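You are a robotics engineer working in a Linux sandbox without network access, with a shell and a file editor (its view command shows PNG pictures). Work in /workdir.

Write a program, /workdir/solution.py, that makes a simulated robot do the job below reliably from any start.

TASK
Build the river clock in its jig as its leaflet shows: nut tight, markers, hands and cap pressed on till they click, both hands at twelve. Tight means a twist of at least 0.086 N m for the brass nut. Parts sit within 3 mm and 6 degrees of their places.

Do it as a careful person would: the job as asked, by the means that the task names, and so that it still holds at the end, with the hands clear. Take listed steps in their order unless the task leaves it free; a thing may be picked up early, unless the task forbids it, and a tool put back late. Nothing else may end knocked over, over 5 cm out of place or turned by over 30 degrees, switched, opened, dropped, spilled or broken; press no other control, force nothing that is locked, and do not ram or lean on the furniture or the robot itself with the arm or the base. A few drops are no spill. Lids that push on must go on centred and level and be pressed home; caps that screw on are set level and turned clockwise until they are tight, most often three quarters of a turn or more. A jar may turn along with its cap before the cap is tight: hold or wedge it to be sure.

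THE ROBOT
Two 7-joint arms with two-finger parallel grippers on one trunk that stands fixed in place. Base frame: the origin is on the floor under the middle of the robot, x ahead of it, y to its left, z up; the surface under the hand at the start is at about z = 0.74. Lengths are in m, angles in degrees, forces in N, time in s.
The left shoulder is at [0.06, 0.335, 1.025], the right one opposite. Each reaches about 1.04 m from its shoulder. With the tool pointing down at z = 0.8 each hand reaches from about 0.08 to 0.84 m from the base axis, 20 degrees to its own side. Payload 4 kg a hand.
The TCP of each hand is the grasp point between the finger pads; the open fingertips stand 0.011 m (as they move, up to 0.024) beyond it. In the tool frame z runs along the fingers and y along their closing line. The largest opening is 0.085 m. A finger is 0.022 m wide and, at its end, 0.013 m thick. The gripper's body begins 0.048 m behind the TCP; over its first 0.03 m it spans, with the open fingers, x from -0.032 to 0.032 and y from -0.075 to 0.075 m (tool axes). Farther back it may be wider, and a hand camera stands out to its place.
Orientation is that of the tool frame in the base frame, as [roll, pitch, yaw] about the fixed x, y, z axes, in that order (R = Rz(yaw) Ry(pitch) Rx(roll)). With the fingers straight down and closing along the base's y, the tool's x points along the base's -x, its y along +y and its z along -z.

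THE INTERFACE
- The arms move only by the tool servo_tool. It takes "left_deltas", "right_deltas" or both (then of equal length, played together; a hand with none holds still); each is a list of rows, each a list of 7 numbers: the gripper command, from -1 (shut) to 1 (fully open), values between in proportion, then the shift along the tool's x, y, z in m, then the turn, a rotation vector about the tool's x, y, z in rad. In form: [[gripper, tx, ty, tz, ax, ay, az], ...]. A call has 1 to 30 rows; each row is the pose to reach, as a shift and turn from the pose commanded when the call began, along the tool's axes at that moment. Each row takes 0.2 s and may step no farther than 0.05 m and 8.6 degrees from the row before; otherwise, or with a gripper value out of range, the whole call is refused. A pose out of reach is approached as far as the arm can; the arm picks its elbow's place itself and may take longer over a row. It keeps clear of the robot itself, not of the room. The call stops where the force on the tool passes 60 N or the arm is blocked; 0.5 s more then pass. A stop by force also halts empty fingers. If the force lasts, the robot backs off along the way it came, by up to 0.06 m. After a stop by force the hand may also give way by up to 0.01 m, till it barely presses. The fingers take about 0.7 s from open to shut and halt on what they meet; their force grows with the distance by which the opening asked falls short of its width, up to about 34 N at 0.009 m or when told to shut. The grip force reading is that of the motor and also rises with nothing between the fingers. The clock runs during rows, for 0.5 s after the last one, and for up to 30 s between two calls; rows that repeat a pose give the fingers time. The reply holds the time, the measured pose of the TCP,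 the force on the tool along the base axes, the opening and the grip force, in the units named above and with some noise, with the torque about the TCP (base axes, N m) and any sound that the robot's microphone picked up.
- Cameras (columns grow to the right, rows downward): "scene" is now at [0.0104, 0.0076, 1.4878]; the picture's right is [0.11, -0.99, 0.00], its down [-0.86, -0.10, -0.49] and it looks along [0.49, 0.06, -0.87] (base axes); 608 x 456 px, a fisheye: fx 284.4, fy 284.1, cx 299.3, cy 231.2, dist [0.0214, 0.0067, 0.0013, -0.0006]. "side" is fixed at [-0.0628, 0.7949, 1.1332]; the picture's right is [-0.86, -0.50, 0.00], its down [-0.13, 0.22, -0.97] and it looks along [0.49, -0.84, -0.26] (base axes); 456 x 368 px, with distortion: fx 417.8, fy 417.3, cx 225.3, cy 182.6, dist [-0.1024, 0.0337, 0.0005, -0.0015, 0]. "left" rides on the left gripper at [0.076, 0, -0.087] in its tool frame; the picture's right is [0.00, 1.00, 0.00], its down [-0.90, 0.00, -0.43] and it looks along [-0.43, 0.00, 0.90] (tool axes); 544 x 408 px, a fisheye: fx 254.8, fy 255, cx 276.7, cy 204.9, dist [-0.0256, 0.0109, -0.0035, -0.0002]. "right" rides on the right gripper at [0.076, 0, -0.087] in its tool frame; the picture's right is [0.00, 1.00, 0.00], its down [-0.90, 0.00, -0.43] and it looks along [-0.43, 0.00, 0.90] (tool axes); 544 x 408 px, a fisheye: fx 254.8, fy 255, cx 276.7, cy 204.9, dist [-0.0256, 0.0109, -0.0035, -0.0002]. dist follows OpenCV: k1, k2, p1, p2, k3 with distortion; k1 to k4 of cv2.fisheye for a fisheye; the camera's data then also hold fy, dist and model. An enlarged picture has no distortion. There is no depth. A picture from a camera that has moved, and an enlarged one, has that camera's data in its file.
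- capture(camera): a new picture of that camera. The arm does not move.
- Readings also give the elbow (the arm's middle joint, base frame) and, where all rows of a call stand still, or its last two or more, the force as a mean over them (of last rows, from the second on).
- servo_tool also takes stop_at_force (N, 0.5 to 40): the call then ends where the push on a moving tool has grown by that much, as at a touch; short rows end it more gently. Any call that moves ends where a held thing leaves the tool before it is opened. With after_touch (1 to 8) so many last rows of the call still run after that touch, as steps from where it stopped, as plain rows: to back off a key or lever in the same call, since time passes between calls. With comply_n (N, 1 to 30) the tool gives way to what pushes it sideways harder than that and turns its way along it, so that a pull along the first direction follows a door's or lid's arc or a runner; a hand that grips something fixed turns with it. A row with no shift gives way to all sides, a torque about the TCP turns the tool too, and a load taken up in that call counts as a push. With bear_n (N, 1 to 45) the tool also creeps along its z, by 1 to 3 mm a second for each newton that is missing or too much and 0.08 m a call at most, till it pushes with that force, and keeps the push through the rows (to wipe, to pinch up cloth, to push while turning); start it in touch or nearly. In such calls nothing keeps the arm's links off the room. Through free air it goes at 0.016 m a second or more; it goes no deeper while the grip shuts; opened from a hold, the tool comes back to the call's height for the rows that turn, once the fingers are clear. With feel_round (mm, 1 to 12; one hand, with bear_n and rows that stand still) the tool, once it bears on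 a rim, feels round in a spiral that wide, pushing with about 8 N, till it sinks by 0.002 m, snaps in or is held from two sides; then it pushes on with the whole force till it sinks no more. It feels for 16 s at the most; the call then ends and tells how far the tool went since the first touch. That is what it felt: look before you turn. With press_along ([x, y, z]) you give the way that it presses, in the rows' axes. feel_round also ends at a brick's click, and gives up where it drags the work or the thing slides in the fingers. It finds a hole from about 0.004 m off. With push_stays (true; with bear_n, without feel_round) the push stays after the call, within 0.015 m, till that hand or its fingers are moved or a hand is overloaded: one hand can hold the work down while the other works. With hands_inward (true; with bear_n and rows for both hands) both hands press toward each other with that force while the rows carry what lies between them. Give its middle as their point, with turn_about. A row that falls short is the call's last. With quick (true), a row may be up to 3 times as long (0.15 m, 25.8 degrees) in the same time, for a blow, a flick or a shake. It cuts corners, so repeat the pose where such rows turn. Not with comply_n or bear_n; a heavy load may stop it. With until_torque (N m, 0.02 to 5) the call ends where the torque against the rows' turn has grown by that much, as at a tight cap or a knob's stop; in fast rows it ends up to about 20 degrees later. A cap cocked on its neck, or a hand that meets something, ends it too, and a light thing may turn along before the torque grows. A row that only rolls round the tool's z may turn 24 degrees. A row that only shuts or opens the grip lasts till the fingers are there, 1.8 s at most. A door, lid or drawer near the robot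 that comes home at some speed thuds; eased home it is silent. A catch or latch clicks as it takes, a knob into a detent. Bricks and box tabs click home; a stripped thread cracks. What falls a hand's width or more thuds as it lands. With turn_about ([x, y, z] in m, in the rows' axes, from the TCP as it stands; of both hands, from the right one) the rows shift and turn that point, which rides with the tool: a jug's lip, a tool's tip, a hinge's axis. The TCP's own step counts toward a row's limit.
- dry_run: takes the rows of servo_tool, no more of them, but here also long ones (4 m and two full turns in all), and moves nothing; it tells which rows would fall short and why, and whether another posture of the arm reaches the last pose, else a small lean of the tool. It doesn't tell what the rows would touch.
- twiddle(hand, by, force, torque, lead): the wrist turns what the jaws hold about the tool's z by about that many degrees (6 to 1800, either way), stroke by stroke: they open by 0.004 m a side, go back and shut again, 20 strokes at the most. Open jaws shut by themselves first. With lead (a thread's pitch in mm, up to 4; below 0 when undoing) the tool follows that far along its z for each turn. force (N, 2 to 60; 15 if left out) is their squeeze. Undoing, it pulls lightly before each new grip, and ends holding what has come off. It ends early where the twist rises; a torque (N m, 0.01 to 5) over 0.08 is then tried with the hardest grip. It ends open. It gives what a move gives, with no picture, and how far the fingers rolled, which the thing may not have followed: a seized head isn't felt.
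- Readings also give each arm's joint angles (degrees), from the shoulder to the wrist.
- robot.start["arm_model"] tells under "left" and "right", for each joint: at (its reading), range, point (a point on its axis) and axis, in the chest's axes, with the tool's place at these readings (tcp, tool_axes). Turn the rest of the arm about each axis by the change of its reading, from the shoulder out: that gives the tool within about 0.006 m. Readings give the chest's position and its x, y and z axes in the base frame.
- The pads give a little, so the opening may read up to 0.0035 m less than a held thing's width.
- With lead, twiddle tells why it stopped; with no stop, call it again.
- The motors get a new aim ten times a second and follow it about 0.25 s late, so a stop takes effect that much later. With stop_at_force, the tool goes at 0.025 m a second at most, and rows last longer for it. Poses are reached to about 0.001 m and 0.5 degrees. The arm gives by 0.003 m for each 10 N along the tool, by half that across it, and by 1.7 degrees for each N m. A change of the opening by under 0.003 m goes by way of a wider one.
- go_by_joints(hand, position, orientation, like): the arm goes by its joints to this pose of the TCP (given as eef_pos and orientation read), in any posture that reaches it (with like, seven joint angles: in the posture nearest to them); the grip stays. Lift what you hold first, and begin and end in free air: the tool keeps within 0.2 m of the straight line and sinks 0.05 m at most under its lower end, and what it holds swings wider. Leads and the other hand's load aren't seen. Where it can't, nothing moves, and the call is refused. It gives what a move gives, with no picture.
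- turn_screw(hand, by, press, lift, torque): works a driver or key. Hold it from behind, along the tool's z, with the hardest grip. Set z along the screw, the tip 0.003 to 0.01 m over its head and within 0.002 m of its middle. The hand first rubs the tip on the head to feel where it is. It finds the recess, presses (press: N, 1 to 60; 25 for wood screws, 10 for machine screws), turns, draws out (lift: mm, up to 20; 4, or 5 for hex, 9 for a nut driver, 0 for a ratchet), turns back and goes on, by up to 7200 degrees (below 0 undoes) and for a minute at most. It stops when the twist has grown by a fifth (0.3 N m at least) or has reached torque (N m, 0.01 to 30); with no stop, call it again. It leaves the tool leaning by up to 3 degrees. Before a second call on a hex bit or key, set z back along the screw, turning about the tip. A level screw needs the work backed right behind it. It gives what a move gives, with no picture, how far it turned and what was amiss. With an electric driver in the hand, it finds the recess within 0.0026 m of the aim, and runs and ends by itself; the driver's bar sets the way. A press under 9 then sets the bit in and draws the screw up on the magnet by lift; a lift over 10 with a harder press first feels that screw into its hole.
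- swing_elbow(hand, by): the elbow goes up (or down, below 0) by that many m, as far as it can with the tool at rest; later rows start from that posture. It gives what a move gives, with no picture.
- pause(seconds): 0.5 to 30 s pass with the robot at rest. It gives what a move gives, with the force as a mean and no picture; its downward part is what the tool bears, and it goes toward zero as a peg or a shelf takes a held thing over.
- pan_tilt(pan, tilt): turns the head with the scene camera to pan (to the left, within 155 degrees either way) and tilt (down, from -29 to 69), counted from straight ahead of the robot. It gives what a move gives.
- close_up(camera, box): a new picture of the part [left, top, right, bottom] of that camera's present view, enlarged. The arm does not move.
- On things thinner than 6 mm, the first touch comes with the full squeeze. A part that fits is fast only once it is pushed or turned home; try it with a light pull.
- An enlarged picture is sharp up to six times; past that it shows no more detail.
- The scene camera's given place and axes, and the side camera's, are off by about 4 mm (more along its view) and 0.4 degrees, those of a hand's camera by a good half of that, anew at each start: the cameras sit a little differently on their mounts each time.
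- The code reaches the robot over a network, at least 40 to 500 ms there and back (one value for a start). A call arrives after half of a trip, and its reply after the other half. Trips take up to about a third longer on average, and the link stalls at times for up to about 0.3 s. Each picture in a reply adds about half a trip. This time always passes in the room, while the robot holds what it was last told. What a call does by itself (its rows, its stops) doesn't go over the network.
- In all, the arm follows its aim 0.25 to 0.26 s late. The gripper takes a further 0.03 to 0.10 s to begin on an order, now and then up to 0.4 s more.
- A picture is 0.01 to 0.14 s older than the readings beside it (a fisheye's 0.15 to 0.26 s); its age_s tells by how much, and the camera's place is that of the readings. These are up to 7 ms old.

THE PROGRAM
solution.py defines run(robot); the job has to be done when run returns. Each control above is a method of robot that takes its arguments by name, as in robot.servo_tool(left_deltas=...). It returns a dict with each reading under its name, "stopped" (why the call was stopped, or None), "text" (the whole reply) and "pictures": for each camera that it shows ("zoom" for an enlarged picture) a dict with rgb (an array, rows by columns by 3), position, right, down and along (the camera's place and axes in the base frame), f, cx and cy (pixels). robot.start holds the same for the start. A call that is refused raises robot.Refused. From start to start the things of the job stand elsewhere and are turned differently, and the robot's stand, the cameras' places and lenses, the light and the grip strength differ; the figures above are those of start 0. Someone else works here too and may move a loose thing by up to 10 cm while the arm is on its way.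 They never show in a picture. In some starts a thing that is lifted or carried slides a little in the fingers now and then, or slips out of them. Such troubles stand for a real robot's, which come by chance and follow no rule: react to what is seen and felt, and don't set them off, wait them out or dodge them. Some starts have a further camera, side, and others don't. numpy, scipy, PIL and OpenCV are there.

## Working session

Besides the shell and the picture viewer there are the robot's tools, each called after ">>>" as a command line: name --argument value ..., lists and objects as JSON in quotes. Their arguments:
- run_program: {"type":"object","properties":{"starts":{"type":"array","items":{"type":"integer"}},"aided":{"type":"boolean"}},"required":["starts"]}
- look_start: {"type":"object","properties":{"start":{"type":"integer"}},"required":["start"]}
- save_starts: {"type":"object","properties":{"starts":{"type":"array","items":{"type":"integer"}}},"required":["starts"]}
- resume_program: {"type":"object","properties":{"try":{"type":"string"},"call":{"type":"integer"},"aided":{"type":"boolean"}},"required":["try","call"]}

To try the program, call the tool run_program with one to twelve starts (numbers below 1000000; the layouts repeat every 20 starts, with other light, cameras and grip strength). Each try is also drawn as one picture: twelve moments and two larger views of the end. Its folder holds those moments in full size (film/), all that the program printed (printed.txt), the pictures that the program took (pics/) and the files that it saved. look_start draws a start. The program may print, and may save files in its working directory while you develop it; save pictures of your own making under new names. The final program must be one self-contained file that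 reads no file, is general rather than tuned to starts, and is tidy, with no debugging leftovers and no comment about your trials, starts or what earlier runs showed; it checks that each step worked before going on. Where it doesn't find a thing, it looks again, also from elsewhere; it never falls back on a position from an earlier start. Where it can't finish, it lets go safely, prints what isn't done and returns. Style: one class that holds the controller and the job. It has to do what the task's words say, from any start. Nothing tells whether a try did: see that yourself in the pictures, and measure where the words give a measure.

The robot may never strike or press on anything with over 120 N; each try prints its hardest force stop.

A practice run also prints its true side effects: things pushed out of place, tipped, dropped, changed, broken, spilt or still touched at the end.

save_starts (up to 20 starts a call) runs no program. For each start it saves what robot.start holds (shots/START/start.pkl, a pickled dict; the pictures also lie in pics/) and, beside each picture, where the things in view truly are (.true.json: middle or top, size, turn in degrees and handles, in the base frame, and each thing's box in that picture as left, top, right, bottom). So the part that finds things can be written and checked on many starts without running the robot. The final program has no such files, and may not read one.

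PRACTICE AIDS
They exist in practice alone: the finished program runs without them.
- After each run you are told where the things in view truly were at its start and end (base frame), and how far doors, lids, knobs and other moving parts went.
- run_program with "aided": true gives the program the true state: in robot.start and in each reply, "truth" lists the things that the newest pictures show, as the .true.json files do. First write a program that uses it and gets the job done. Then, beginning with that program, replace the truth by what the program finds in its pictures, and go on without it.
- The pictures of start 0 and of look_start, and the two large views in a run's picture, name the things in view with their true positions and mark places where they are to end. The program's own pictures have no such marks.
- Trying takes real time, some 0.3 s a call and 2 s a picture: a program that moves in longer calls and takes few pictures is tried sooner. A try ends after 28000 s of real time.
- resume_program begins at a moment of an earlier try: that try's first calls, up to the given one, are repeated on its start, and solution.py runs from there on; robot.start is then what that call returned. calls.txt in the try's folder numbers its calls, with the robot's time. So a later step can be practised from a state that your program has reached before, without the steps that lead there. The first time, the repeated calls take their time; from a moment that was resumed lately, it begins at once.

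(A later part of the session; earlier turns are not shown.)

View /tmp/m.png

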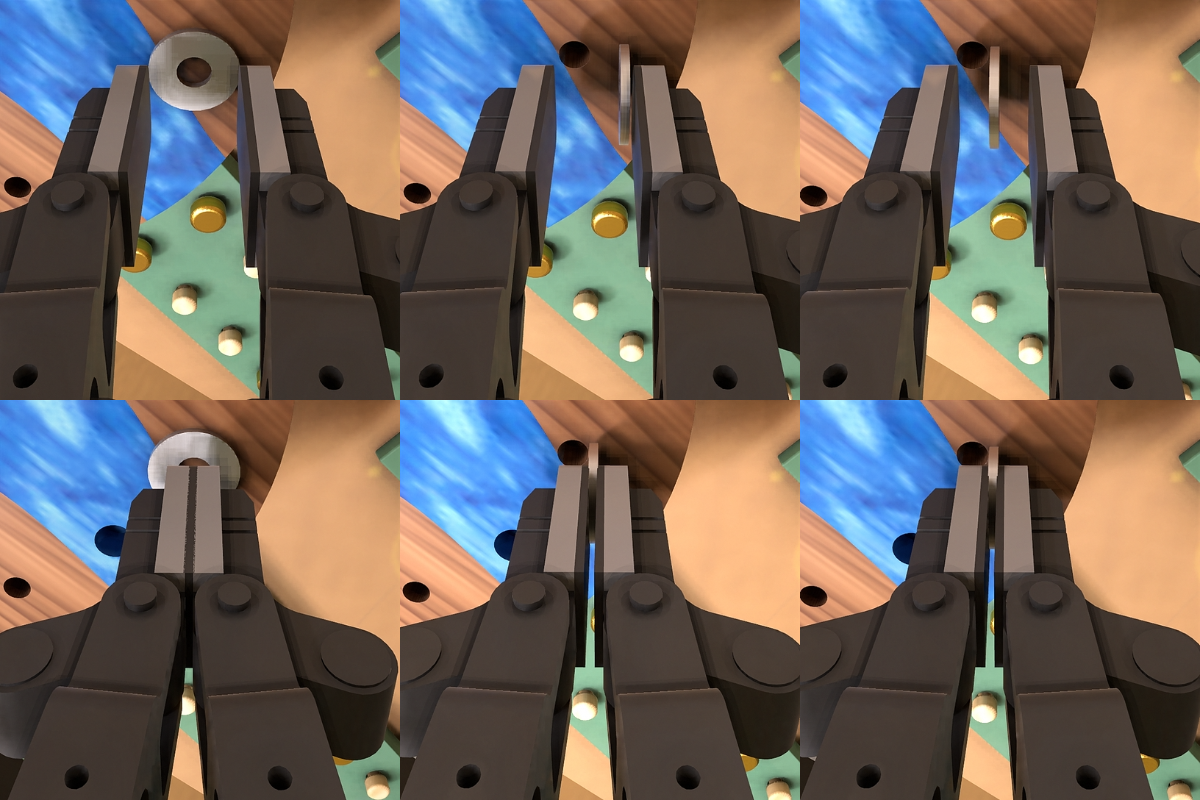

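```bash
cd /workdir && wc -l dev/clock.py && sed -n 1,420p dev/clock.py
```

```text
1627 dev/clock.py
"""Build the river clock in its jig, step by step as its leaflet shows.

The left hand sets the movement and the dial, the right hand all the small parts. Things are
first spotted in a top view of the bench, then measured by fitting their outlines to close-ups
of a hand camera, and at last set home by touch. A part that slips out of the fingers is found
by what has changed in the pictures, stood up again and then set like any other.

Lengths are in m and angles in degrees. The pose of a thing is [x, y, z, yaw]; the yaw of the
jig and of the dial points to twelve o'clock. The yaw of a tool is that of its x axis.
"""

import itertools
from contextlib import suppress
from functools import partial
from types import SimpleNamespace

import cv2
import numpy as np
from scipy import ndimage, signal
from scipy.optimize import linear_sum_assignment
from scipy.spatial.transform import Rotation

MM = 0.001
UP = np.array([0.0, 0.0, 1.0])
TRIES = 8

# The robot.
FULL_OPENING = 0.085
CAMERA_PLACE = np.array([0.076, 0.0, -0.087])
CAMERA_TURN = Rotation.from_euler("zy", [90, -25.5], degrees=True)
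INWARD = {"left": -90, "right": 90}
PARKING = {"left": (0.4, 0.52, 1.04), "right": (0.45, -0.27, 1.04)}
ELBOW_UP = [10, 15, 0, 95, 0, 70, 90]
SHOULDER, UPPER_ARM, FOREARM, WRIST = np.array([0.06, -0.335, 1.025]), 0.421, 0.314, 0.31
ELBOW_BOUND = -0.36
LEAN_YAW, LEAST_LEAN, MOST_LEAN = 124, -20, 66

# Heights of the bench and of what stands on it.
BENCH = 0.74
BOARD = BENCH + 8 * MM
HOLDER = BENCH + 14 * MM
TRAY = BENCH + 16 * MM
POCKET = BENCH + 49 * MM
RISER = BENCH + 50 * MM
POSTS = BENCH + 68 * MM
FACE = BENCH + 86 * MM
THREAD_TOP = BENCH + 95 * MM
SHAFT_TIP = BENCH + 113 * MM
CRUISE = BENCH + 175 * MM

# Sizes of the large parts.
CASE_WIDTH, CASE_HEIGHT, BUSH_WIDTH = 56 * MM, 16 * MM, 8 * MM
DIAL_RADIUS, DIAL_THICKNESS, HOUR_RADIUS = 90 * MM, 18 * MM, 63 * MM
JIG_BERTH = 0.135
CLASP_GAP, CLASP_LEAN, CLASP_FORCE = 35 * MM, 22, 12
NUT_TORQUE, NUT_LEAD = 0.13, 1.0

# The least score of an outline that counts as found; the cosine of a tilt that counts as upright.
FOUND = 0.25
STANDS = 0.94


def small_part(looks, blade=(), **millimetres):
    """Describe a small part. Its origin lies under its head or hub, on its axis.

    looks: its length, width (mm), brightness and redness in a top view of its tray
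    blade: half width, shoulder and tip of a clock hand (mm)
    radius, wall, bore: the shape of its head or hub; top: its height with chamfer or dome
    stem, shank: length and radius of a marker's stem
    seat: height of its origin over the bench once it is home
    bite: height of the gripping fingertips over its origin
    entry: how near to its seat it must be to have found its hole or shaft
    """
    sizes = {"bore": 0, "stem": 0, "shank": 0, "top": millimetres["wall"], **millimetres}
    part = SimpleNamespace(looks=np.array(looks), blade=np.array(blade) * MM,
                           **{name: size * MM for name, size in sizes.items()})
    part.seat += BENCH
    part.middle = np.array([part.blade[2] - part.radius if blade else 0, 0,
                            part.top - part.stem]) / 2
    return part


RUBBER = small_part((29, 27, -0.8, 0.05), radius=14, wall=3, bore=4.25, seat=65, bite=-6, entry=12)
STEEL = small_part((25, 24, 0.3, 0.1), radius=11.5, wall=2, bore=4.25, seat=86, bite=-5, entry=7)
NUT = small_part((24, 21, -0.1, 1.25), radius=9.4, wall=6, bore=4.25, seat=88, bite=-2.5, entry=9)
BRASS = small_part((20, 18, 0.0, 1.3), radius=8, wall=5.5, top=7, stem=10, shank=4.6, seat=86,
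                   bite=0.8, entry=7)
MAPLE = small_part((16, 14.5, 0.45, 0.45), radius=6, wall=5.5, top=7, stem=10, shank=3.3, seat=86,
                   bite=0.8, entry=7)
HOUR = small_part((47, 18, 0.6, 0.1), (5.3, 29, 37.8), radius=6.7, wall=6.5, bore=2.8, seat=95.3,
                  bite=1, entry=4)
MINUTE = small_part((60, 18, 0.6, 0.1), (3.9, 43, 51.5), radius=6.7, wall=6.5, bore=2.0,
                    seat=102.2, bite=1, entry=4)
CAP = small_part((17.5, 14, -0.15, 1.05), radius=6.3, wall=6.3, top=8, seat=108.3, bite=0.8,
                 entry=3)


def without(parts, part):
    """A list of parts with one less of a kind."""
    index = [kind is part for kind in parts].index(True)
    return parts[:index] + parts[index + 1:]


# --- Geometry ------------------------------------------------------------------------------------

def tool(yaw, lean=0):
    """The orientation of a tool whose fingers point down, and by a lean toward its camera."""
    return Rotation.from_euler("xyz", [180, -lean, yaw], degrees=True)


def yawed(angle):
    return Rotation.from_euler("z", angle, degrees=True)


def tumbled(yaw, tilt):
    """The orientation of a part whose top is tilted toward its yaw."""
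    return Rotation.from_euler("ZY", [yaw, tilt], degrees=True)


def toward(angle):
    return yawed(angle).apply([1.0, 0.0, 0.0])


def bearing(vector):
    return float(np.degrees(np.arctan2(vector[1], vector[0])))


def wrap(angle, period=360):
    return (angle + period / 2) % period - period / 2


def unit(vector):
    return vector / np.linalg.norm(vector)


def at(point, z):
    """The point at another height."""
    return np.array([point[0], point[1], z])


def apart(a, b):
    """The level distance between two points."""
    return float(np.hypot(a[0] - b[0], a[1] - b[1]))


def outside(point, low, high):
    """The level distance of a point from the rectangle between two corners."""
    return apart(point, np.clip(point[:2], low, high))


def through(eye, point, z):
    """Where the line of sight from an eye through a point reaches a height."""
    return eye + (point - eye) * (z - eye[2]) / (point[..., 2:] - eye[2])


def fingertip(opening):
    """How far the fingertips stand beyond the TCP at an opening."""
    return np.sqrt(0.057 ** 2 - (opening / 2 - 0.0055) ** 2) - 0.0324


def line(hand, corners, step):
    """Evenly spaced tool poses along some others; the wrist turns the way that it has room for."""
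    middle, poses = np.array([180, 0, INWARD[hand] / 2]), []
    for (start, first), (end, last) in zip(corners, corners[1:]):
        a, b = (middle + wrap(turn.as_euler("xyz", degrees=True) - middle) for turn in (first, last))
        count = int(max(np.linalg.norm(end - start) / step, np.linalg.norm(b - a) / 7)) + 1
        poses += [(start + (end - start) * share,
                   Rotation.from_euler("xyz", a + (b - a) * share, degrees=True))
                  for share in np.arange(1, count + 1) / count]
    return poses


def strain(place, turn):
    """How hard a pose is for the right arm: too far, too near, or with an awkward wrist."""
    fingers = turn.apply(UP)
    span = place - WRIST * fingers - SHOULDER
    length, way = np.linalg.norm(span), unit(span)
    along = min((length ** 2 + UPPER_ARM ** 2 - FOREARM ** 2) / (2 * length), UPPER_ARM)
    elbow = along * way + np.sqrt(UPPER_ARM ** 2 - along ** 2) * unit(UP - way[2] * way)
    bend = np.degrees(np.arccos(unit(span - elbow) @ fingers))
    lean = np.degrees(np.arccos(min(1, -fingers[2])))
    return (max(0, length - 0.71, 0.28 - length) / MM + max(0, bend - 108, min(lean, 42 - bend))
            + max(0, ELBOW_BOUND + 0.02 - SHOULDER[1] - elbow[1]) / MM)


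def block(centre, top, radius=0, half=(0, 0), yaw=0, bottom=0):
    """An obstacle: an upright box, widened all round by a radius."""
    return SimpleNamespace(centre=np.array(centre[:2]), top=top, bottom=bottom, radius=radius,
                           half=np.array(half), axes=yawed(yaw).as_matrix()[:2, :2])


# The leaflet stands behind the jig, and the bench ends on the right.
KEEP_OUT = [block((0.84, 0.2), BENCH + 0.25, half=(0.2, 0.3)),
            block((0.5, -0.7), BENCH + 0.8, half=(0.6, 0.23))]


def part_block(part, pose):
    return block(pose[:3] + part.middle[0] * toward(pose[3]), pose[2] + part.top, part.radius,
                 (part.middle[0], 0), pose[3], pose[2])


def beside(obstacle, points):
    """The level distance of points from an obstacle, below 0 inside it."""
    out = np.abs((points[..., :2] - obstacle.centre) @ obstacle.axes) - obstacle.half
    return np.linalg.norm(out.clip(0), axis=-1) + out.max(-1).clip(None, 0) - obstacle.radius


def overlap(obstacles, points):
    """How deep points lie in the obstacles, with a margin at their sides."""
    z = points[..., 2]
    return np.max([np.min([2.5 * MM - beside(one, points), one.top - z, z - one.bottom], 0)
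                   for one in obstacles], 0).clip(0)


def gripper_hull(gap):
    """Points of the gripper and its camera in tool axes, from the middle between the fingertips."""
    inner = gap / 2 / MM
    sections = [(0, 11, inner, inner + 10), (7, 11, inner, inner + 13), (16, 11, inner, inner + 13),
                (30, 12, inner, inner + 20), (50, 20, 0, inner + 38), (72, 34, 0, 70),
                (100, 40, 0, 70), (140, 48, 0, 60), (200, 50, 0, 50), (270, 55, 0, 55)]
    points = [(x, side * y, -back) for back, deep, near, far in sections for side in (-1, 1)
              for x in (-deep, 0, deep) for y in np.linspace(near, far, 3)]
    points += itertools.product((70, 100), (-30, 0, 30), (-90, -130, -180))
    return np.array(points) * MM


# --- Outlines: rows of a point and the direction of the edge there, in a thing's own frame -------

def arc(radius, z, centre=(0, 0), first=0, last=360, count=40):
    angle = np.radians(first + (last - first) * (np.arange(count) + 0.5) / count)
    cos, sin, zero = np.cos(angle), np.sin(angle), np.zeros(count)
    points = np.stack([centre[0] + radius * cos, centre[1] + radius * sin, z + zero], 1)
    return np.stack([points, np.stack([-sin, cos, zero], 1)], 1)


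def chain(corners, count=8):
    corners = np.array(corners, float)
    share = (np.arange(count)[:, None] + 0.5) / count
    return np.concatenate([
        np.stack([a + (b - a) * share, np.tile(unit(b - a), (count, 1))], 1)
        for a, b in zip(corners, corners[1:])])


def frame(near, far, side, z):
    return chain([(near, -side, z), (far, -side, z), (far, side, z), (near, side, z),
                  (near, -side, z)], 12)


def jig_outline():
    posts = [arc(7 * MM, 67 * MM, (49.5 * MM * x, 49.5 * MM * y), count=10)
             for x in (-1, 1) for y in (-1, 1)]
    rims = [frame(-half, half, half, 54 * MM) for half in (28.7 * MM, 37.8 * MM)]
    return np.concatenate([frame(-99.5 * MM, 80.5 * MM, 85 * MM, 16 * MM), *rims, *posts])


def case_outline(eye):
    """The movement's black case against its ground, as seen from eye."""
    half, chamfer, sides = CASE_WIDTH / 2, 1.5 * MM, []
    for angle in (0, 90, 180, 270):
        z = chamfer if eye @ toward(angle) > half else CASE_HEIGHT - chamfer
        sides.append(chain(yawed(angle).apply([(half, -0.9 * half, z), (half, 0.9 * half, z)]), 16))
    return np.concatenate(sides)


def hole_radius(hour):
    return 3.65 * MM if hour % 3 else 5 * MM


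def marker(hour):
    return MAPLE if hour % 3 else BRASS


def dial_outline(marked=False):
    """The round part of the dial's rim, and its holes or the markers in them."""
    edges = [arc(DIAL_RADIUS, 0, first=-150, last=150, count=90)]
    for hour in range(12):
        radius, z = (marker(hour).radius, 3 * MM) if marked else (hole_radius(hour), 0)
        edges.append(arc(radius, z, HOUR_RADIUS * toward(-30 * hour), count=8))
    return np.concatenate(edges)


def blade_outline(part):
    half, shoulder, tip = part.blade
    corners = [(part.radius, half), (shoulder, half), (tip, 0), (shoulder, -half),
               (part.radius, -half)]
    return chain([(*corner, 3 * MM) for corner in corners])


def part_outline(part, eye):
    """An upright small part as seen from eye."""
    if part.blade.size:
        edges = [arc(part.radius, part.wall, count=24), blade_outline(part)]
    else:
        near = bearing(eye)
        edges = [arc(part.radius, part.wall, first=near + 90, last=near + 270, count=24),
                 arc(part.radius, 0, first=near - 90, last=near + 90, count=16)]
    if part.bore:
        edges.append(arc(part.bore, part.wall, count=16))
    return np.concatenate(edges)


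def solids(part):
    """Points that span each convex piece of a small part, about its middle."""
    profiles = [[(part.radius, 0), (part.radius, part.wall),
                 (part.radius + part.wall - part.top, part.top)]]
    if part.stem:
        profiles.append([(part.shank, 0), (part.shank, MM - part.stem),
                         (part.shank - MM, -part.stem)])
    pieces = [np.concatenate([arc(*ring, count=24) for ring in rings]) for rings in profiles]
    if part.blade.size:
        pieces.append(blade_outline(part))
    return [piece[:, 0] - part.middle for piece in pieces]


def finger_outline(opening):
    """The pads' ends in the tool frame."""
    inner, z, half = opening / 2 - 0.4 * MM, fingertip(opening) - 2.5 * MM, 11 * MM
    outer = inner + 7.5 * MM
    return np.concatenate([
        chain([(half, side * outer, z - 5 * MM), (half, side * outer, z), (half, side * inner, z),
               (-half, side * inner, z), (-half, side * inner, z - 18 * MM)])
        for side in (-1, 1)])


# --- Pictures ------------------------------------------------------------------------------------

def project(view, points):
    """The pixels of points in a close-up."""
    ray = (points - view.origin) @ view.axes
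    return (view.centre + view.f * ray[..., :2] / np.maximum(ray[..., 2:], MM)).astype("f4")


def placed(outline, poses):
    """Both ends of every small piece of an outline, for every pose."""
    x, y, z = np.moveaxis(np.stack([outline[:, 0], outline[:, 0] + outline[:, 1] * MM], 1), -1, 0)
    yaw = np.radians(poses[:, 3, None, None])
    cos, sin = np.cos(yaw), np.sin(yaw)
    turned = np.stack([cos * x - sin * y, sin * x + cos * y, z + 0 * yaw], -1)
    return turned + poses[:, None, None, :3]


def edge_tensor(view, blur):
    """The squares of a picture's gradients, at a blur in pixels."""
    blur = max(1.2, blur)
    soft = cv2.GaussianBlur(np.log(view.rgb.astype("f4") + 12), (0, 0), blur)
    du, dv = (cv2.Sobel(soft, -1, *order, scale=blur / 8) for order in ((1, 0), (0, 1)))
    return np.dstack([(du * du).mean(2), (du * dv).mean(2), (dv * dv).mean(2)])


def edge_scores(view, tensor, outline, poses):
    """How well the picture's edges run along the outline, for every pose."""
    ends = project(view, placed(outline, poses))
    way = ends[:, :, 1] - ends[:, :, 0]
    u, v = np.moveaxis(way / (np.linalg.norm(way, axis=-1, keepdims=True) + 1e-9), -1, 0)
    sample = cv2.remap(tensor, np.ascontiguousarray(ends[:, :, 0]), None, cv2.INTER_LINEAR)
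    uu, uv, vv = np.moveaxis(sample, -1, 0)
    along = uu * u * u + 2 * uv * u * v + vv * v * v
    across, along = np.sqrt(np.abs(uu + vv - along)), np.sqrt(np.abs(along))
    return (across / (across + 0.06) - along / (along + 0.06)).mean(1)


def fit(view, outline, guess, spans, step):
    """The pose within spans of a guess at which an outline fits a view best, and its score."""
    best, spans = np.array(guess, float), np.array(spans, float)
    pixels = view.f / ((best[:3] + outline[:, 0].mean(0) - view.origin) @ view.axes[:, 2])
    scale = np.array([1, 1, 1, np.degrees(1 / np.hypot(*outline[:, 0, :2].T).max())])
    while True:
        tensor = edge_tensor(view, 0.7 * step * pixels)
        counts = np.ceil(spans / (step * scale) - 1e-6).astype(int)
        grid = np.array(list(itertools.product(*(range(-n, n + 1) for n in counts))))
        poses = best + grid * step * scale
        batches = np.array_split(poses, len(poses) * len(outline) // 100000 + 1)
        scores = np.concatenate([edge_scores(view, tensor, outline, batch) for batch in batches])
        best = poses[scores.argmax()]
        if step * pixels < 0.5 or step < 0.1 * MM:
            return best, float(scores.max())
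        spans, step = (spans > 0) * scale * step, step / 2


def fit_solid(view, outline_from, guess, spans, step):
    """Like fit, for an outline that depends on where in the thing's frame it is seen from."""
    def outline(pose):
        return outline_from(yawed(-pose[3]).apply(view.origin - pose[:3]))

    rough, _ = fit(view, outline(np.array(guess)), guess, spans, step)
    finer = np.where(np.array(spans) > 0, [step, step, step, 3], 0)
    return fit(view, outline(rough), rough, finer, step / 2)


def colour_bins(rgb):
    """The brightness and hues of pixels, as indices into a palette."""
    red, green, blue = np.moveaxis(np.log(rgb + 12.0), -1, 0)
    bins = [(green - 2.4) * 8, (red - green + 1) * 24, (blue - green + 2.4) * 14]
    return tuple(one.astype(int).clip(0, 47) for one in bins)


def palette(rgb):
    """How common each colour is among some pixels."""
    counts = np.zeros((48, 48, 48))
    np.add.at(counts, colour_bins(rgb), 1)
    return ndimage.gaussian_filter(counts / counts.sum(), (2, 0.8, 1))


def facing(view, point, down, half, step):
    """What a view shows within half of a point, square to the line of sight, a step a pixel."""
    sight, count = unit(point - view.origin), int(half / step)
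    axes = np.array([np.cross(down, sight), down, sight]).T
    rows, columns = np.mgrid[-count:count + 1, -count:count + 1] * step
    points = point + np.dstack([columns, rows]) @ axes[:, :2].T
    pixels = view.f * step / np.linalg.norm(point - view.origin)
    soft = cv2.GaussianBlur(view.rgb, (0, 0), max(0.3, 0.4 * pixels))
    rgb = cv2.remap(soft, project(view, points), None, cv2.INTER_LINEAR,
                    borderMode=cv2.BORDER_REPLICATE)
    return SimpleNamespace(rgb=rgb, points=points, axes=axes)


def silhouette(pieces, axes, half, step):
    """The share of each pixel that convex pieces cover when they are seen along some axes."""
    count = int(half / step)
    mask = np.zeros((2 * count + 1, 2 * count + 1), "u1")
```

```bash
cd /workdir && sed -n 420,860p dev/clock.py
```

```text
    mask = np.zeros((2 * count + 1, 2 * count + 1), "u1")
    for piece in pieces:
        corners = cv2.convexHull((16 * (count + piece @ axes[:, :2] / step)).astype("i4"))
        cv2.fillConvexPoly(mask, corners, 255, cv2.LINE_AA, 4)
    return mask.astype("f4") / 255


def part_mask(part, pieces, axes, half, step):
    """The silhouette of a small part's pieces without the mouth of its bore."""
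    mask = silhouette(pieces, axes, half, step)
    if part.bore and abs(axes[2, 2]) > 0.3:
        mouth = arc(part.bore, part.wall * (axes[2, 2] < 0))[:, 0] - part.middle
        mask *= 1 - silhouette([mouth], axes, half, step)
    return mask


def part_palette(view, part, pose):
    """The colours of an upright part's head or hub in a view."""
    middle = pose[:3] + yawed(pose[3]).apply(part.middle)
    sizes = (0.035, 0.3 * MM)
    patch = facing(view, middle, unit(np.cross(middle - view.origin, [1, 0, 0])), *sizes)
    mask = part_mask(part, solids(part)[:1], yawed(-pose[3]).as_matrix() @ patch.axes, *sizes)
    return palette(patch.rgb[cv2.erode(mask, np.ones((5, 5))) > 0.9])


def edge_ways(picture):
    """The direction of a picture's edges, as a unit vector at twice its angle, and their strength."""
    soft = cv2.GaussianBlur(picture, (0, 0), 1)
    du, dv = (np.atleast_3d(cv2.Sobel(soft, -1, *order, scale=1 / 8)) for order in ((1, 0), (0, 1)))
    doubled = np.dstack([(du * du - dv * dv).mean(2), (2 * du * dv).mean(2)])
    square = np.linalg.norm(doubled, axis=2, keepdims=True)
    return doubled / (square + 1e-12), np.sqrt(square)


def covered(view, points, known):
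    """Which points are in line of sight with known parts, given as pairs with their poses."""
    hidden = np.zeros(points.shape[:-1], bool)
    for part, pose in known:
        behind = through(view.origin, points, pose[2] + part.top / 2)
        hidden |= beside(part_block(part, pose), behind) < 3 * MM
    return hidden


def fit_tumbled(views, part, colours, guess, known):
    """How a small part of some colours lies near a guess of its middle, from two views.

    Its silhouette is matched with the edges and the colours of both views at once. They are turned
    so that the part has to be in the same row in both.
    """
    def features(view, common):
        patch = facing(view, guess, down, size + span, step)
        own, other = (shares[colour_bins(patch.rgb)] for shares in (colours + 1e-6, common))
        ways, strength = edge_ways(np.log(patch.rgb.astype("f4") + 12))
        likeness = (own - other) / (own + other) * colours.any()
        patch.layers = np.dstack([ways * strength / (strength + 0.03), likeness]).astype("f4")
        patch.layers[covered(view, patch.points, known)] = 0
        return patch

    def match(yaw, tilt):
        turn, maps, best = tumbled(yaw, tilt), [], 0
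        for patch in patches:
            mask = part_mask(part, pieces, turn.as_matrix().T @ patch.axes, size, step)
            ways, strength = edge_ways(mask)
            length, area = strength * step / MM, 0.2 * mask * (step / MM) ** 2
            template = np.dstack([ways * length, area]).astype("f4")
            agreement = signal.fftconvolve(patch.layers, template[::-1, ::-1], "valid", (0, 1))
            maps.append(agreement.sum(2) - 0.15 * length.sum())
            best += length.sum() + area.sum()
        slack = int(MM / step)
        rows = sum(ndimage.maximum_filter1d(one.max(1), 2 * slack + 1) for one in maps)
        near = np.abs(np.arange(len(rows)) - rows.argmax())[:, None] <= slack
        spots, slopes = [], []
        for view, patch, one in zip(views, patches, maps):
            peak = np.unravel_index(np.where(near, one, -np.inf).argmax(), one.shape)
            spot = patch.points[tuple(np.add(peak, len(mask) // 2))]
            spots.append(through(view.origin, spot, guess[2]))
            slopes.append((view.origin - spot) / (view.origin - spot)[2])
        gap, closing = spots[0] - spots[1], slopes[0] - slopes[1]
        middle = np.mean(spots, 0) - (gap @ closing) / (closing @ closing) * np.mean(slopes, 0)
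        return SimpleNamespace(evidence=rows.max(), score=rows.max() / best, yaw=yaw, tilt=tilt,
                               middle=middle, origin=middle - turn.apply(part.middle),
                               up=turn.apply(UP))

    pieces, commons = solids(part), [palette(view.rgb[::3, ::3]) for view in views]
    size = np.linalg.norm(np.concatenate(pieces), axis=1).max() + 3 * MM
    if part.blade.size:
        turns = list(itertools.product(range(0, 360, 10), (-30, -15, 0, 15, 30)))
    else:
        turns = [(yaw, tilt) for tilt in range(0, 91 if part.bore else 181, 18)
                 for yaw in (range(0, 360, 15) if tilt % 180 else [0])]
    for step, span in ((0.8 * MM, 0.022), (0.6 * MM, 4 * MM), (0.3 * MM, 3 * MM)):
        down = unit(np.cross(*(guess - view.origin for view in views)))
        patches = [features(view, common) for view, common in zip(views, commons)]
        found = max((match(*turn) for turn in turns), key=lambda one: one.evidence)
        guess = found.middle
        if span < 0.01:
            turns = list(itertools.product(found.yaw + np.arange(-8, 9, 4),
                                           found.tilt + np.arange(-12, 13, 6)))
    return found


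def top_view(views, z):
    """The views joined to a picture of the bench at one height, 1 mm a pixel, and its points."""
    x, y = np.meshgrid(np.arange(0.27, 0.78, MM), np.arange(-0.46, 0.54, MM), indexing="ij")
    points = np.stack([x, y, np.full_like(x, z)], -1)
    picture, nearest = np.zeros(points.shape, "f4"), np.ones(x.shape)
    for view in views:
        pixels = project(view, points)
        middle = (np.array(view.rgb.shape[1::-1]) - 1) / 2
        off_middle = np.abs(pixels / middle - 1).max(-1)
        better = off_middle < nearest
        picture[better] = cv2.remap(view.rgb, pixels, None, cv2.INTER_LINEAR)[better]
        nearest[better] = off_middle[better]
    return picture + 1, points


def blobs(mask, picture, points, least, most):
    """The patches of a mask with an area (square mm) between two bounds, the largest first."""
    labels, _ = ndimage.label(ndimage.binary_opening(mask, np.ones((4, 4))))
    found = []
    for number, box in enumerate(ndimage.find_objects(labels), 1):
        inside = labels[box] == number
        if least <= inside.sum() <= most:
            spots = points[box][inside]
            middle, sides, angle = cv2.minAreaRect((spots[:, :2] / MM).astype("f4"))
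            found.append(SimpleNamespace(
                area=len(spots), centre=at(np.array(middle) * MM, spots[0, 2]),
                length=max(sides) + 1, width=min(sides) + 1,
                yaw=wrap(angle + 90 * (sides[1] > sides[0]), 180),
                colour=picture[box][inside].mean(0)))
    return sorted(found, key=lambda blob: -blob.area)


def best_view(views, point):
    """The view that has a point nearest to its middle."""
    return min(views, key=lambda view: np.abs(
        project(view, point) / view.rgb.shape[1::-1] - 0.5).max())


def spot_jig(views):
    """The jig's rough pose, from its two red pins; None if it isn't seen."""
    picture, points = top_view(views, RISER)
    red, green, blue = np.moveaxis(picture, -1, 0)
    pins = blobs((red > 2.2 * green) & (red > 2.2 * blue), picture, points, 30, 900)
    for a, b in itertools.combinations(pins[:6], 2):
        if 0.04 < apart(a.centre, b.centre) < 0.065:
            yaw = wrap(bearing(a.centre - b.centre) + 90, 180)
            guess = at((a.centre + b.centre) / 2 + 84 * MM * toward(yaw), BENCH)
            pose, score = fit(best_view(views, guess), jig_outline(), [*guess, yaw],
                              [0.015, 0.015, 0, 15], 3 * MM)
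            if score > 0.6 * FOUND:
                return pose
    return None


def spot_movement(views):
    """The movement's rough pose, from its black case; None if it isn't seen."""
    picture, points = top_view(views, BENCH + CASE_HEIGHT / 2)
    soft = cv2.blur(picture, (3, 3))
    most, least = soft.max(-1), soft.min(-1)
    dark = (most < 0.6 * np.median(most[most > 2])) & (most < 1.5 * least) & (most > 2)
    for blob in blobs(dark, picture, points, 1200, 7000):
        guess = at(blob.centre, BENCH)
        pose, score = fit_solid(best_view(views, guess), case_outline, [*guess, blob.yaw],
                                [0.015, 0.015, 0, 45], 3 * MM)
        if score > 1.4 * FOUND:
            return pose
    return None


def fit_dial(view, guess, span):
    """The pose of the dial's face near a point, whichever way it is turned, and its score."""
    rim, _ = fit(view, arc(DIAL_RADIUS, 0), [*guess, 0], [span, span, 0, 0], 3 * MM)
    return fit(view, dial_outline(), rim, [4 * MM, 4 * MM, 0, 180], 2 * MM)


def spot_dial(views):
    """The rough pose of the dial's face, from its blue river; None if it isn't seen."""
    for ground in (RISER, BENCH):
        picture, points = top_view(views, ground + DIAL_THICKNESS)
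        river = picture[..., 2] > 1.25 * picture[..., 0] + 10
        for blob in blobs(river, picture, points, 1500, 15000):
            pose, score = fit_dial(best_view(views, blob.centre), blob.centre, 0.04)
            if score > 0.8 * FOUND:
                return pose
    return None


def tray_green(picture):
    red, green, blue = np.moveaxis(picture, -1, 0)
    return (green > 1.18 * red) & (green > 1.03 * blue)


def spot_trays(views):
    """The markers' holder and the parts board, as obstacles."""
    picture, points = top_view(views, HOLDER)
    green = ndimage.binary_fill_holes(tray_green(picture))
    return [block(tray.centre, HOLDER if tray.width < 110 else BOARD, yaw=tray.yaw,
                  half=(tray.length * MM / 2, tray.width * MM / 2))
            for tray in sorted(blobs(green, picture, points, 8000, 70000), key=lambda b: b.width)]


def unlikeness(part, blob, shade, sizes=4):
    """How unlike a part a patch of a top view is; shade is the green of the trays there."""
    looks = [blob.length, blob.width, *np.log(blob.colour[0] / np.array([shade, blob.colour[2]]))]
    return np.linalg.norm((looks - part.looks) / [sizes, sizes, 0.3, 0.3])


def spot_changes(view, earlier, known):
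    """Patches that a view shows and an earlier one from there didn't, other than known parts."""
    (picture, points), (before, _) = top_view([view], TRAY), top_view([earlier], TRAY)
    now, then = (cv2.GaussianBlur(np.log(one + 12), (0, 0), 1) for one in (picture, before))
    near = np.ones((3, 3), "u1")
    change = np.maximum(now - cv2.dilate(then, near), cv2.erode(then, near) - now).max(-1)
    mask = (change > 0.12) & ~tray_green(picture) & (picture[..., 1] > 1) & (before[..., 1] > 1)
    mask[mask] = ~covered(view, points[mask], known)
    return blobs(ndimage.binary_closing(mask, near), picture, points, 40, 2500)


def tray_shade(views):
    picture, _ = top_view(views, TRAY)
    return np.median(np.r_[picture[tray_green(picture)][:, 1], 100])


def spot_parts(views, parts):
    """Pairs of a part and its rough pose, for those of the parts that lie on the green trays.

    The yaw of a round part is the one to grip it with.
    """
    picture, points = top_view(views, TRAY + 4 * MM)
    tray = tray_green(picture)
    found = blobs(ndimage.binary_fill_holes(tray) & ~tray, picture, points, 60, 1500)
    if not found or not parts:
        return []
    shade = tray_shade(views)
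    unlike = np.array([[min(3, unlikeness(part, blob, shade)) for blob in found] for part in parts])
    pairs = []
    for row, column in zip(*linear_sum_assignment(unlike ** 2)):
        part, blob = parts[row], found[column]
        if unlike[row, column] < 3:
            yaw = blob.yaw if part.blade.size else 90 if part.stem else 120
            pairs.append((part, np.r_[at(blob.centre - part.middle[0] * toward(yaw), TRAY), yaw]))
    return pairs


class ClockBuilder:
    """The controller of both arms, and the job."""

    def __init__(self, robot):
        self.robot = robot
        self.state = dict(robot.start)
        self.lens = dict(robot.start["pictures"])
        self.aim = {hand: self.pose(hand) for hand in PARKING}
        self.gap = {hand: FULL_OPENING for hand in PARKING}
        self.taken_from = {}
        self.camera_shift = {camera: np.zeros(3) for camera in ("left", "right", "scene")}
        self.jig = self.axis = self.twelve = self.clasp = self.vacated = None
        self.views, self.reference, self.trays = [], [], []
        self.loose = [RUBBER, STEEL, NUT, *[BRASS] * 4, *[MAPLE] * 8, HOUR, MINUTE, CAP]
        self.stock, self.mounted = [], []
        self.colours = {id(part): np.zeros((48, 48, 48)) for part in self.loose}
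        self.begin_step()

    def begin_step(self):
        self.clicks = self.failures = self.examined = 0
        self.home = self.laid = self.in_hand = None
        self.lifted, self.misses = False, []

    # --- Readings and moves ----------------------------------------------------------------------

    def call(self, control, **arguments):
        reply = getattr(self.robot, control)(**arguments)
        self.state.update(reply)
        self.clicks += any(row.startswith("heard") and ("snap" in row or "click" in row)
                           for row in reply["text"].splitlines())
        return reply

    def pose(self, hand):
        turn = Rotation.from_euler("xyz", self.state[f"{hand}_orientation"], degrees=True)
        return np.array(self.state[f"{hand}_eef_pos"]), turn

    def height(self, hand):
        return self.state[f"{hand}_eef_pos"][2]

    def holds(self, hand, width=None):
        """Whether the fingers are shut on something, or on something of that width."""
        opening = self.state[f"{hand}_opening"]
        fits = opening > 2 * MM if width is None else abs(opening - width) < 2.5 * MM
        return self.gap[hand] == 0 and fits

    def rows(self, hand, poses):
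        grip = float(np.clip(2 * self.gap[hand] / FULL_OPENING - 1, -1, 1))
        origin, back = self.aim[hand][0], self.aim[hand][1].inv()
        return {f"{hand}_deltas": [
            [grip, *back.apply(place - origin).tolist(), *(back * turn).as_rotvec().tolist()]
            for place, turn in poses]}

    def follow(self, hand, poses, **options):
        """Lead the tool through poses; False if it was stopped, which only touch may do."""
        for first in range(0, len(poses), 24):
            leg = poses[first:first + 24]
            reply = self.call("servo_tool", **self.rows(hand, leg), **options)
            self.aim[hand] = leg[-1]
            if reply["stopped"] or "out of reach" in reply["text"]:
                self.aim[hand] = self.pose(hand)
                if not (options and reply["stopped"]):
                    raise RuntimeError(f"the {hand} arm: {reply['stopped'] or 'out of reach'}")
                return False
        return True

    def anchor(self, hand, place=None):
        """Tell the arm its pose in full; after a touch it is only roughly known what it aims at."""
        place, turn = self.aim[hand][0] if place is None else place, self.aim[hand][1]
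        self.call("go_by_joints", hand=hand, position=place.tolist(),
                  orientation=turn.as_euler("xyz", degrees=True).tolist(),
                  like=list(self.state[f"{hand}_joint angles"]))
        self.aim[hand] = (place, turn)

    def move(self, hand, place, turn=None, step=0.04, **options):
        end = (np.array(place), self.aim[hand][1] if turn is None else turn)
        return self.follow(hand, line(hand, [self.aim[hand], end], step), **options)

    def shift(self, hand, by, step=0.04, **options):
        return self.move(hand, self.aim[hand][0] + by, step=step, **options)

    def grip(self, hand, gap):
        """Set the fingers to a gap; 0 shuts them with their whole force."""
        self.gap[hand] = gap
        self.follow(hand, [self.aim[hand]])

    def settle(self, hand, place, turn=None, via=(), step=0.04, **options):
        """Come down on a place ever more slowly, which is how the arm stands most exactly."""
        turn = self.aim[hand][1] if turn is None else turn
        corners = [self.aim[hand], *via]
        over = np.clip(corners[-1][0][2] - place[2], 0, 22 * MM)
        corners.append((place + over * UP, turn))
        last = [(place + share * over * UP, turn) for share in (0.65, 0.4, 0.2, 0.08, 0)]
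        return self.follow(hand, line(hand, corners, step) + last, **options)

    def travel(self, hand, place, turn, gap=None):
        """Go up, across over everything on the bench and down to a place."""
        self.rise(hand, CRUISE)
        self.lean(hand, 0)
        if gap is not None:
            self.gap[hand] = gap
        over = at(place, max(CRUISE, place[2] + 22 * MM))
        _, pitch, yaw = turn.as_euler("xyz", degrees=True)
        if abs(pitch) > 5:
            self.move(hand, over, tool(yaw))
            self.lean(hand, -pitch)
        self.settle(hand, place, turn, [(over, turn)])

    def lean(self, hand, lean):
        """Bring the tool to a lean bit by bit, and keep the elbow from swinging out meanwhile."""
        place, turn = self.aim[hand]
        _, pitch, yaw = turn.as_euler("xyz", degrees=True)
        for now in np.linspace(-pitch, lean, int((abs(lean + pitch) + 9) / 14) + 1)[1:]:
            self.move(hand, place, tool(yaw, now))
            if self.state[f"{hand}_elbow"][1] < ELBOW_BOUND:
                self.call("swing_elbow", hand=hand, by=0.06)

    def rise(self, hand, z):
        """Go straight up to a height, gently at first."""
        place, turn = self.aim[hand]
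        if place[2] < z - 5 * MM:
            clear = (at(place, min(z, place[2] + 15 * MM)), turn)
            self.follow(hand, line(hand, [(place, turn), clear], 5.1 * MM)
                        + line(hand, [clear, (at(place, z), turn)], 0.025))
            self.anchor(hand)

    def bring(self, hand, place, turn, low):
        """Carry a thing low over the bench, so it can't fall far, then up beside the jig and on."""
        start = self.aim[hand][0]
        far = [point for point in np.linspace(at(start, low), at(place, low), 40)
               if apart(point, self.jig) > JIG_BERTH and start[2] < low < place[2]]
        self.rise(hand, low if far else place[2])
        via = [(far[-1], turn), (at(far[-1], place[2]), turn)] if far else []
        self.settle(hand, place, turn, via, step=0.02)

    def park(self, hand):
        place, turn = np.array(PARKING[hand]), tool(INWARD[hand])
        if np.linalg.norm(self.aim[hand][0] - place) > 0.02:
            self.rise(hand, CRUISE)
            self.lean(hand, 0)
            self.move(hand, place, turn)

    def probe(self, hand, depth, force, step=2.5 * MM):
        """Go down by a depth, but no farther than a touch of that force; whether it touched."""
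        return not self.shift(hand, -depth * UP, step, stop_at_force=force)

    def bear(self, hand, force, **options):
        """Let the tool sink until it bears on something with a force."""
        place = self.aim[hand][0]
        if not self.follow(hand, [self.aim[hand]] * 15, bear_n=force, **options) or options:
            place = self.pose(hand)[0]
        self.anchor(hand, at(place, self.height(hand)))

    def lower(self, hand, place, entry, force=3):
        """Bring the TCP down to within entry of a place, feeling for the way where held up."""
        clicks, start = self.clicks, self.aim[hand][0]
        self.move(hand, at(place, start[2] - 8 * MM), step=3 * MM)
        tries, options = 3, {}
        while self.height(hand) > place[2] + entry and self.clicks == clicks:
            before = self.height(hand)
            self.bear(hand, force, **options)
            if not self.holds(hand):
                raise RuntimeError("it slipped out of the fingers")
            held_up = before - self.height(hand) < 2 * MM
            tries -= held_up
            if tries < 0:
                raise RuntimeError("it didn't go down to its seat")
            if held_up and options:
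                self.anchor(hand, at(place, self.height(hand) + 2 * MM))
            options = {"feel_round": 3} if held_up else {}

    def take(self, hand, width=None):
        """Shut the fingers on a thing, or on a thing of that width."""
        gap = self.gap[hand]
        self.grip(hand, 0)
        self.taken_from[hand] = (self.pose(hand), gap)
        if not self.holds(hand, width):
            self.grip(hand, gap)
            raise RuntimeError("the fingers missed it")

    def put_back(self, hand):
        """Set what the hand holds down where it was taken from, and let go."""
        if self.holds(hand):
            (place, turn), gap = self.taken_from[hand]
            self.travel(hand, place + 0.025 * UP, turn)
            self.probe(hand, 0.027, 4)
            self.grip(hand, gap)

    # --- Looking ---------------------------------------------------------------------------------

    def look(self, camera, point, half):
        """A close-up of what lies within half of a point."""
        lens = self.lens[camera]
        if camera == "scene":
            origin = lens["position"]
            axes = np.array([lens["right"], lens["down"], lens["along"]]).T
        else:
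```

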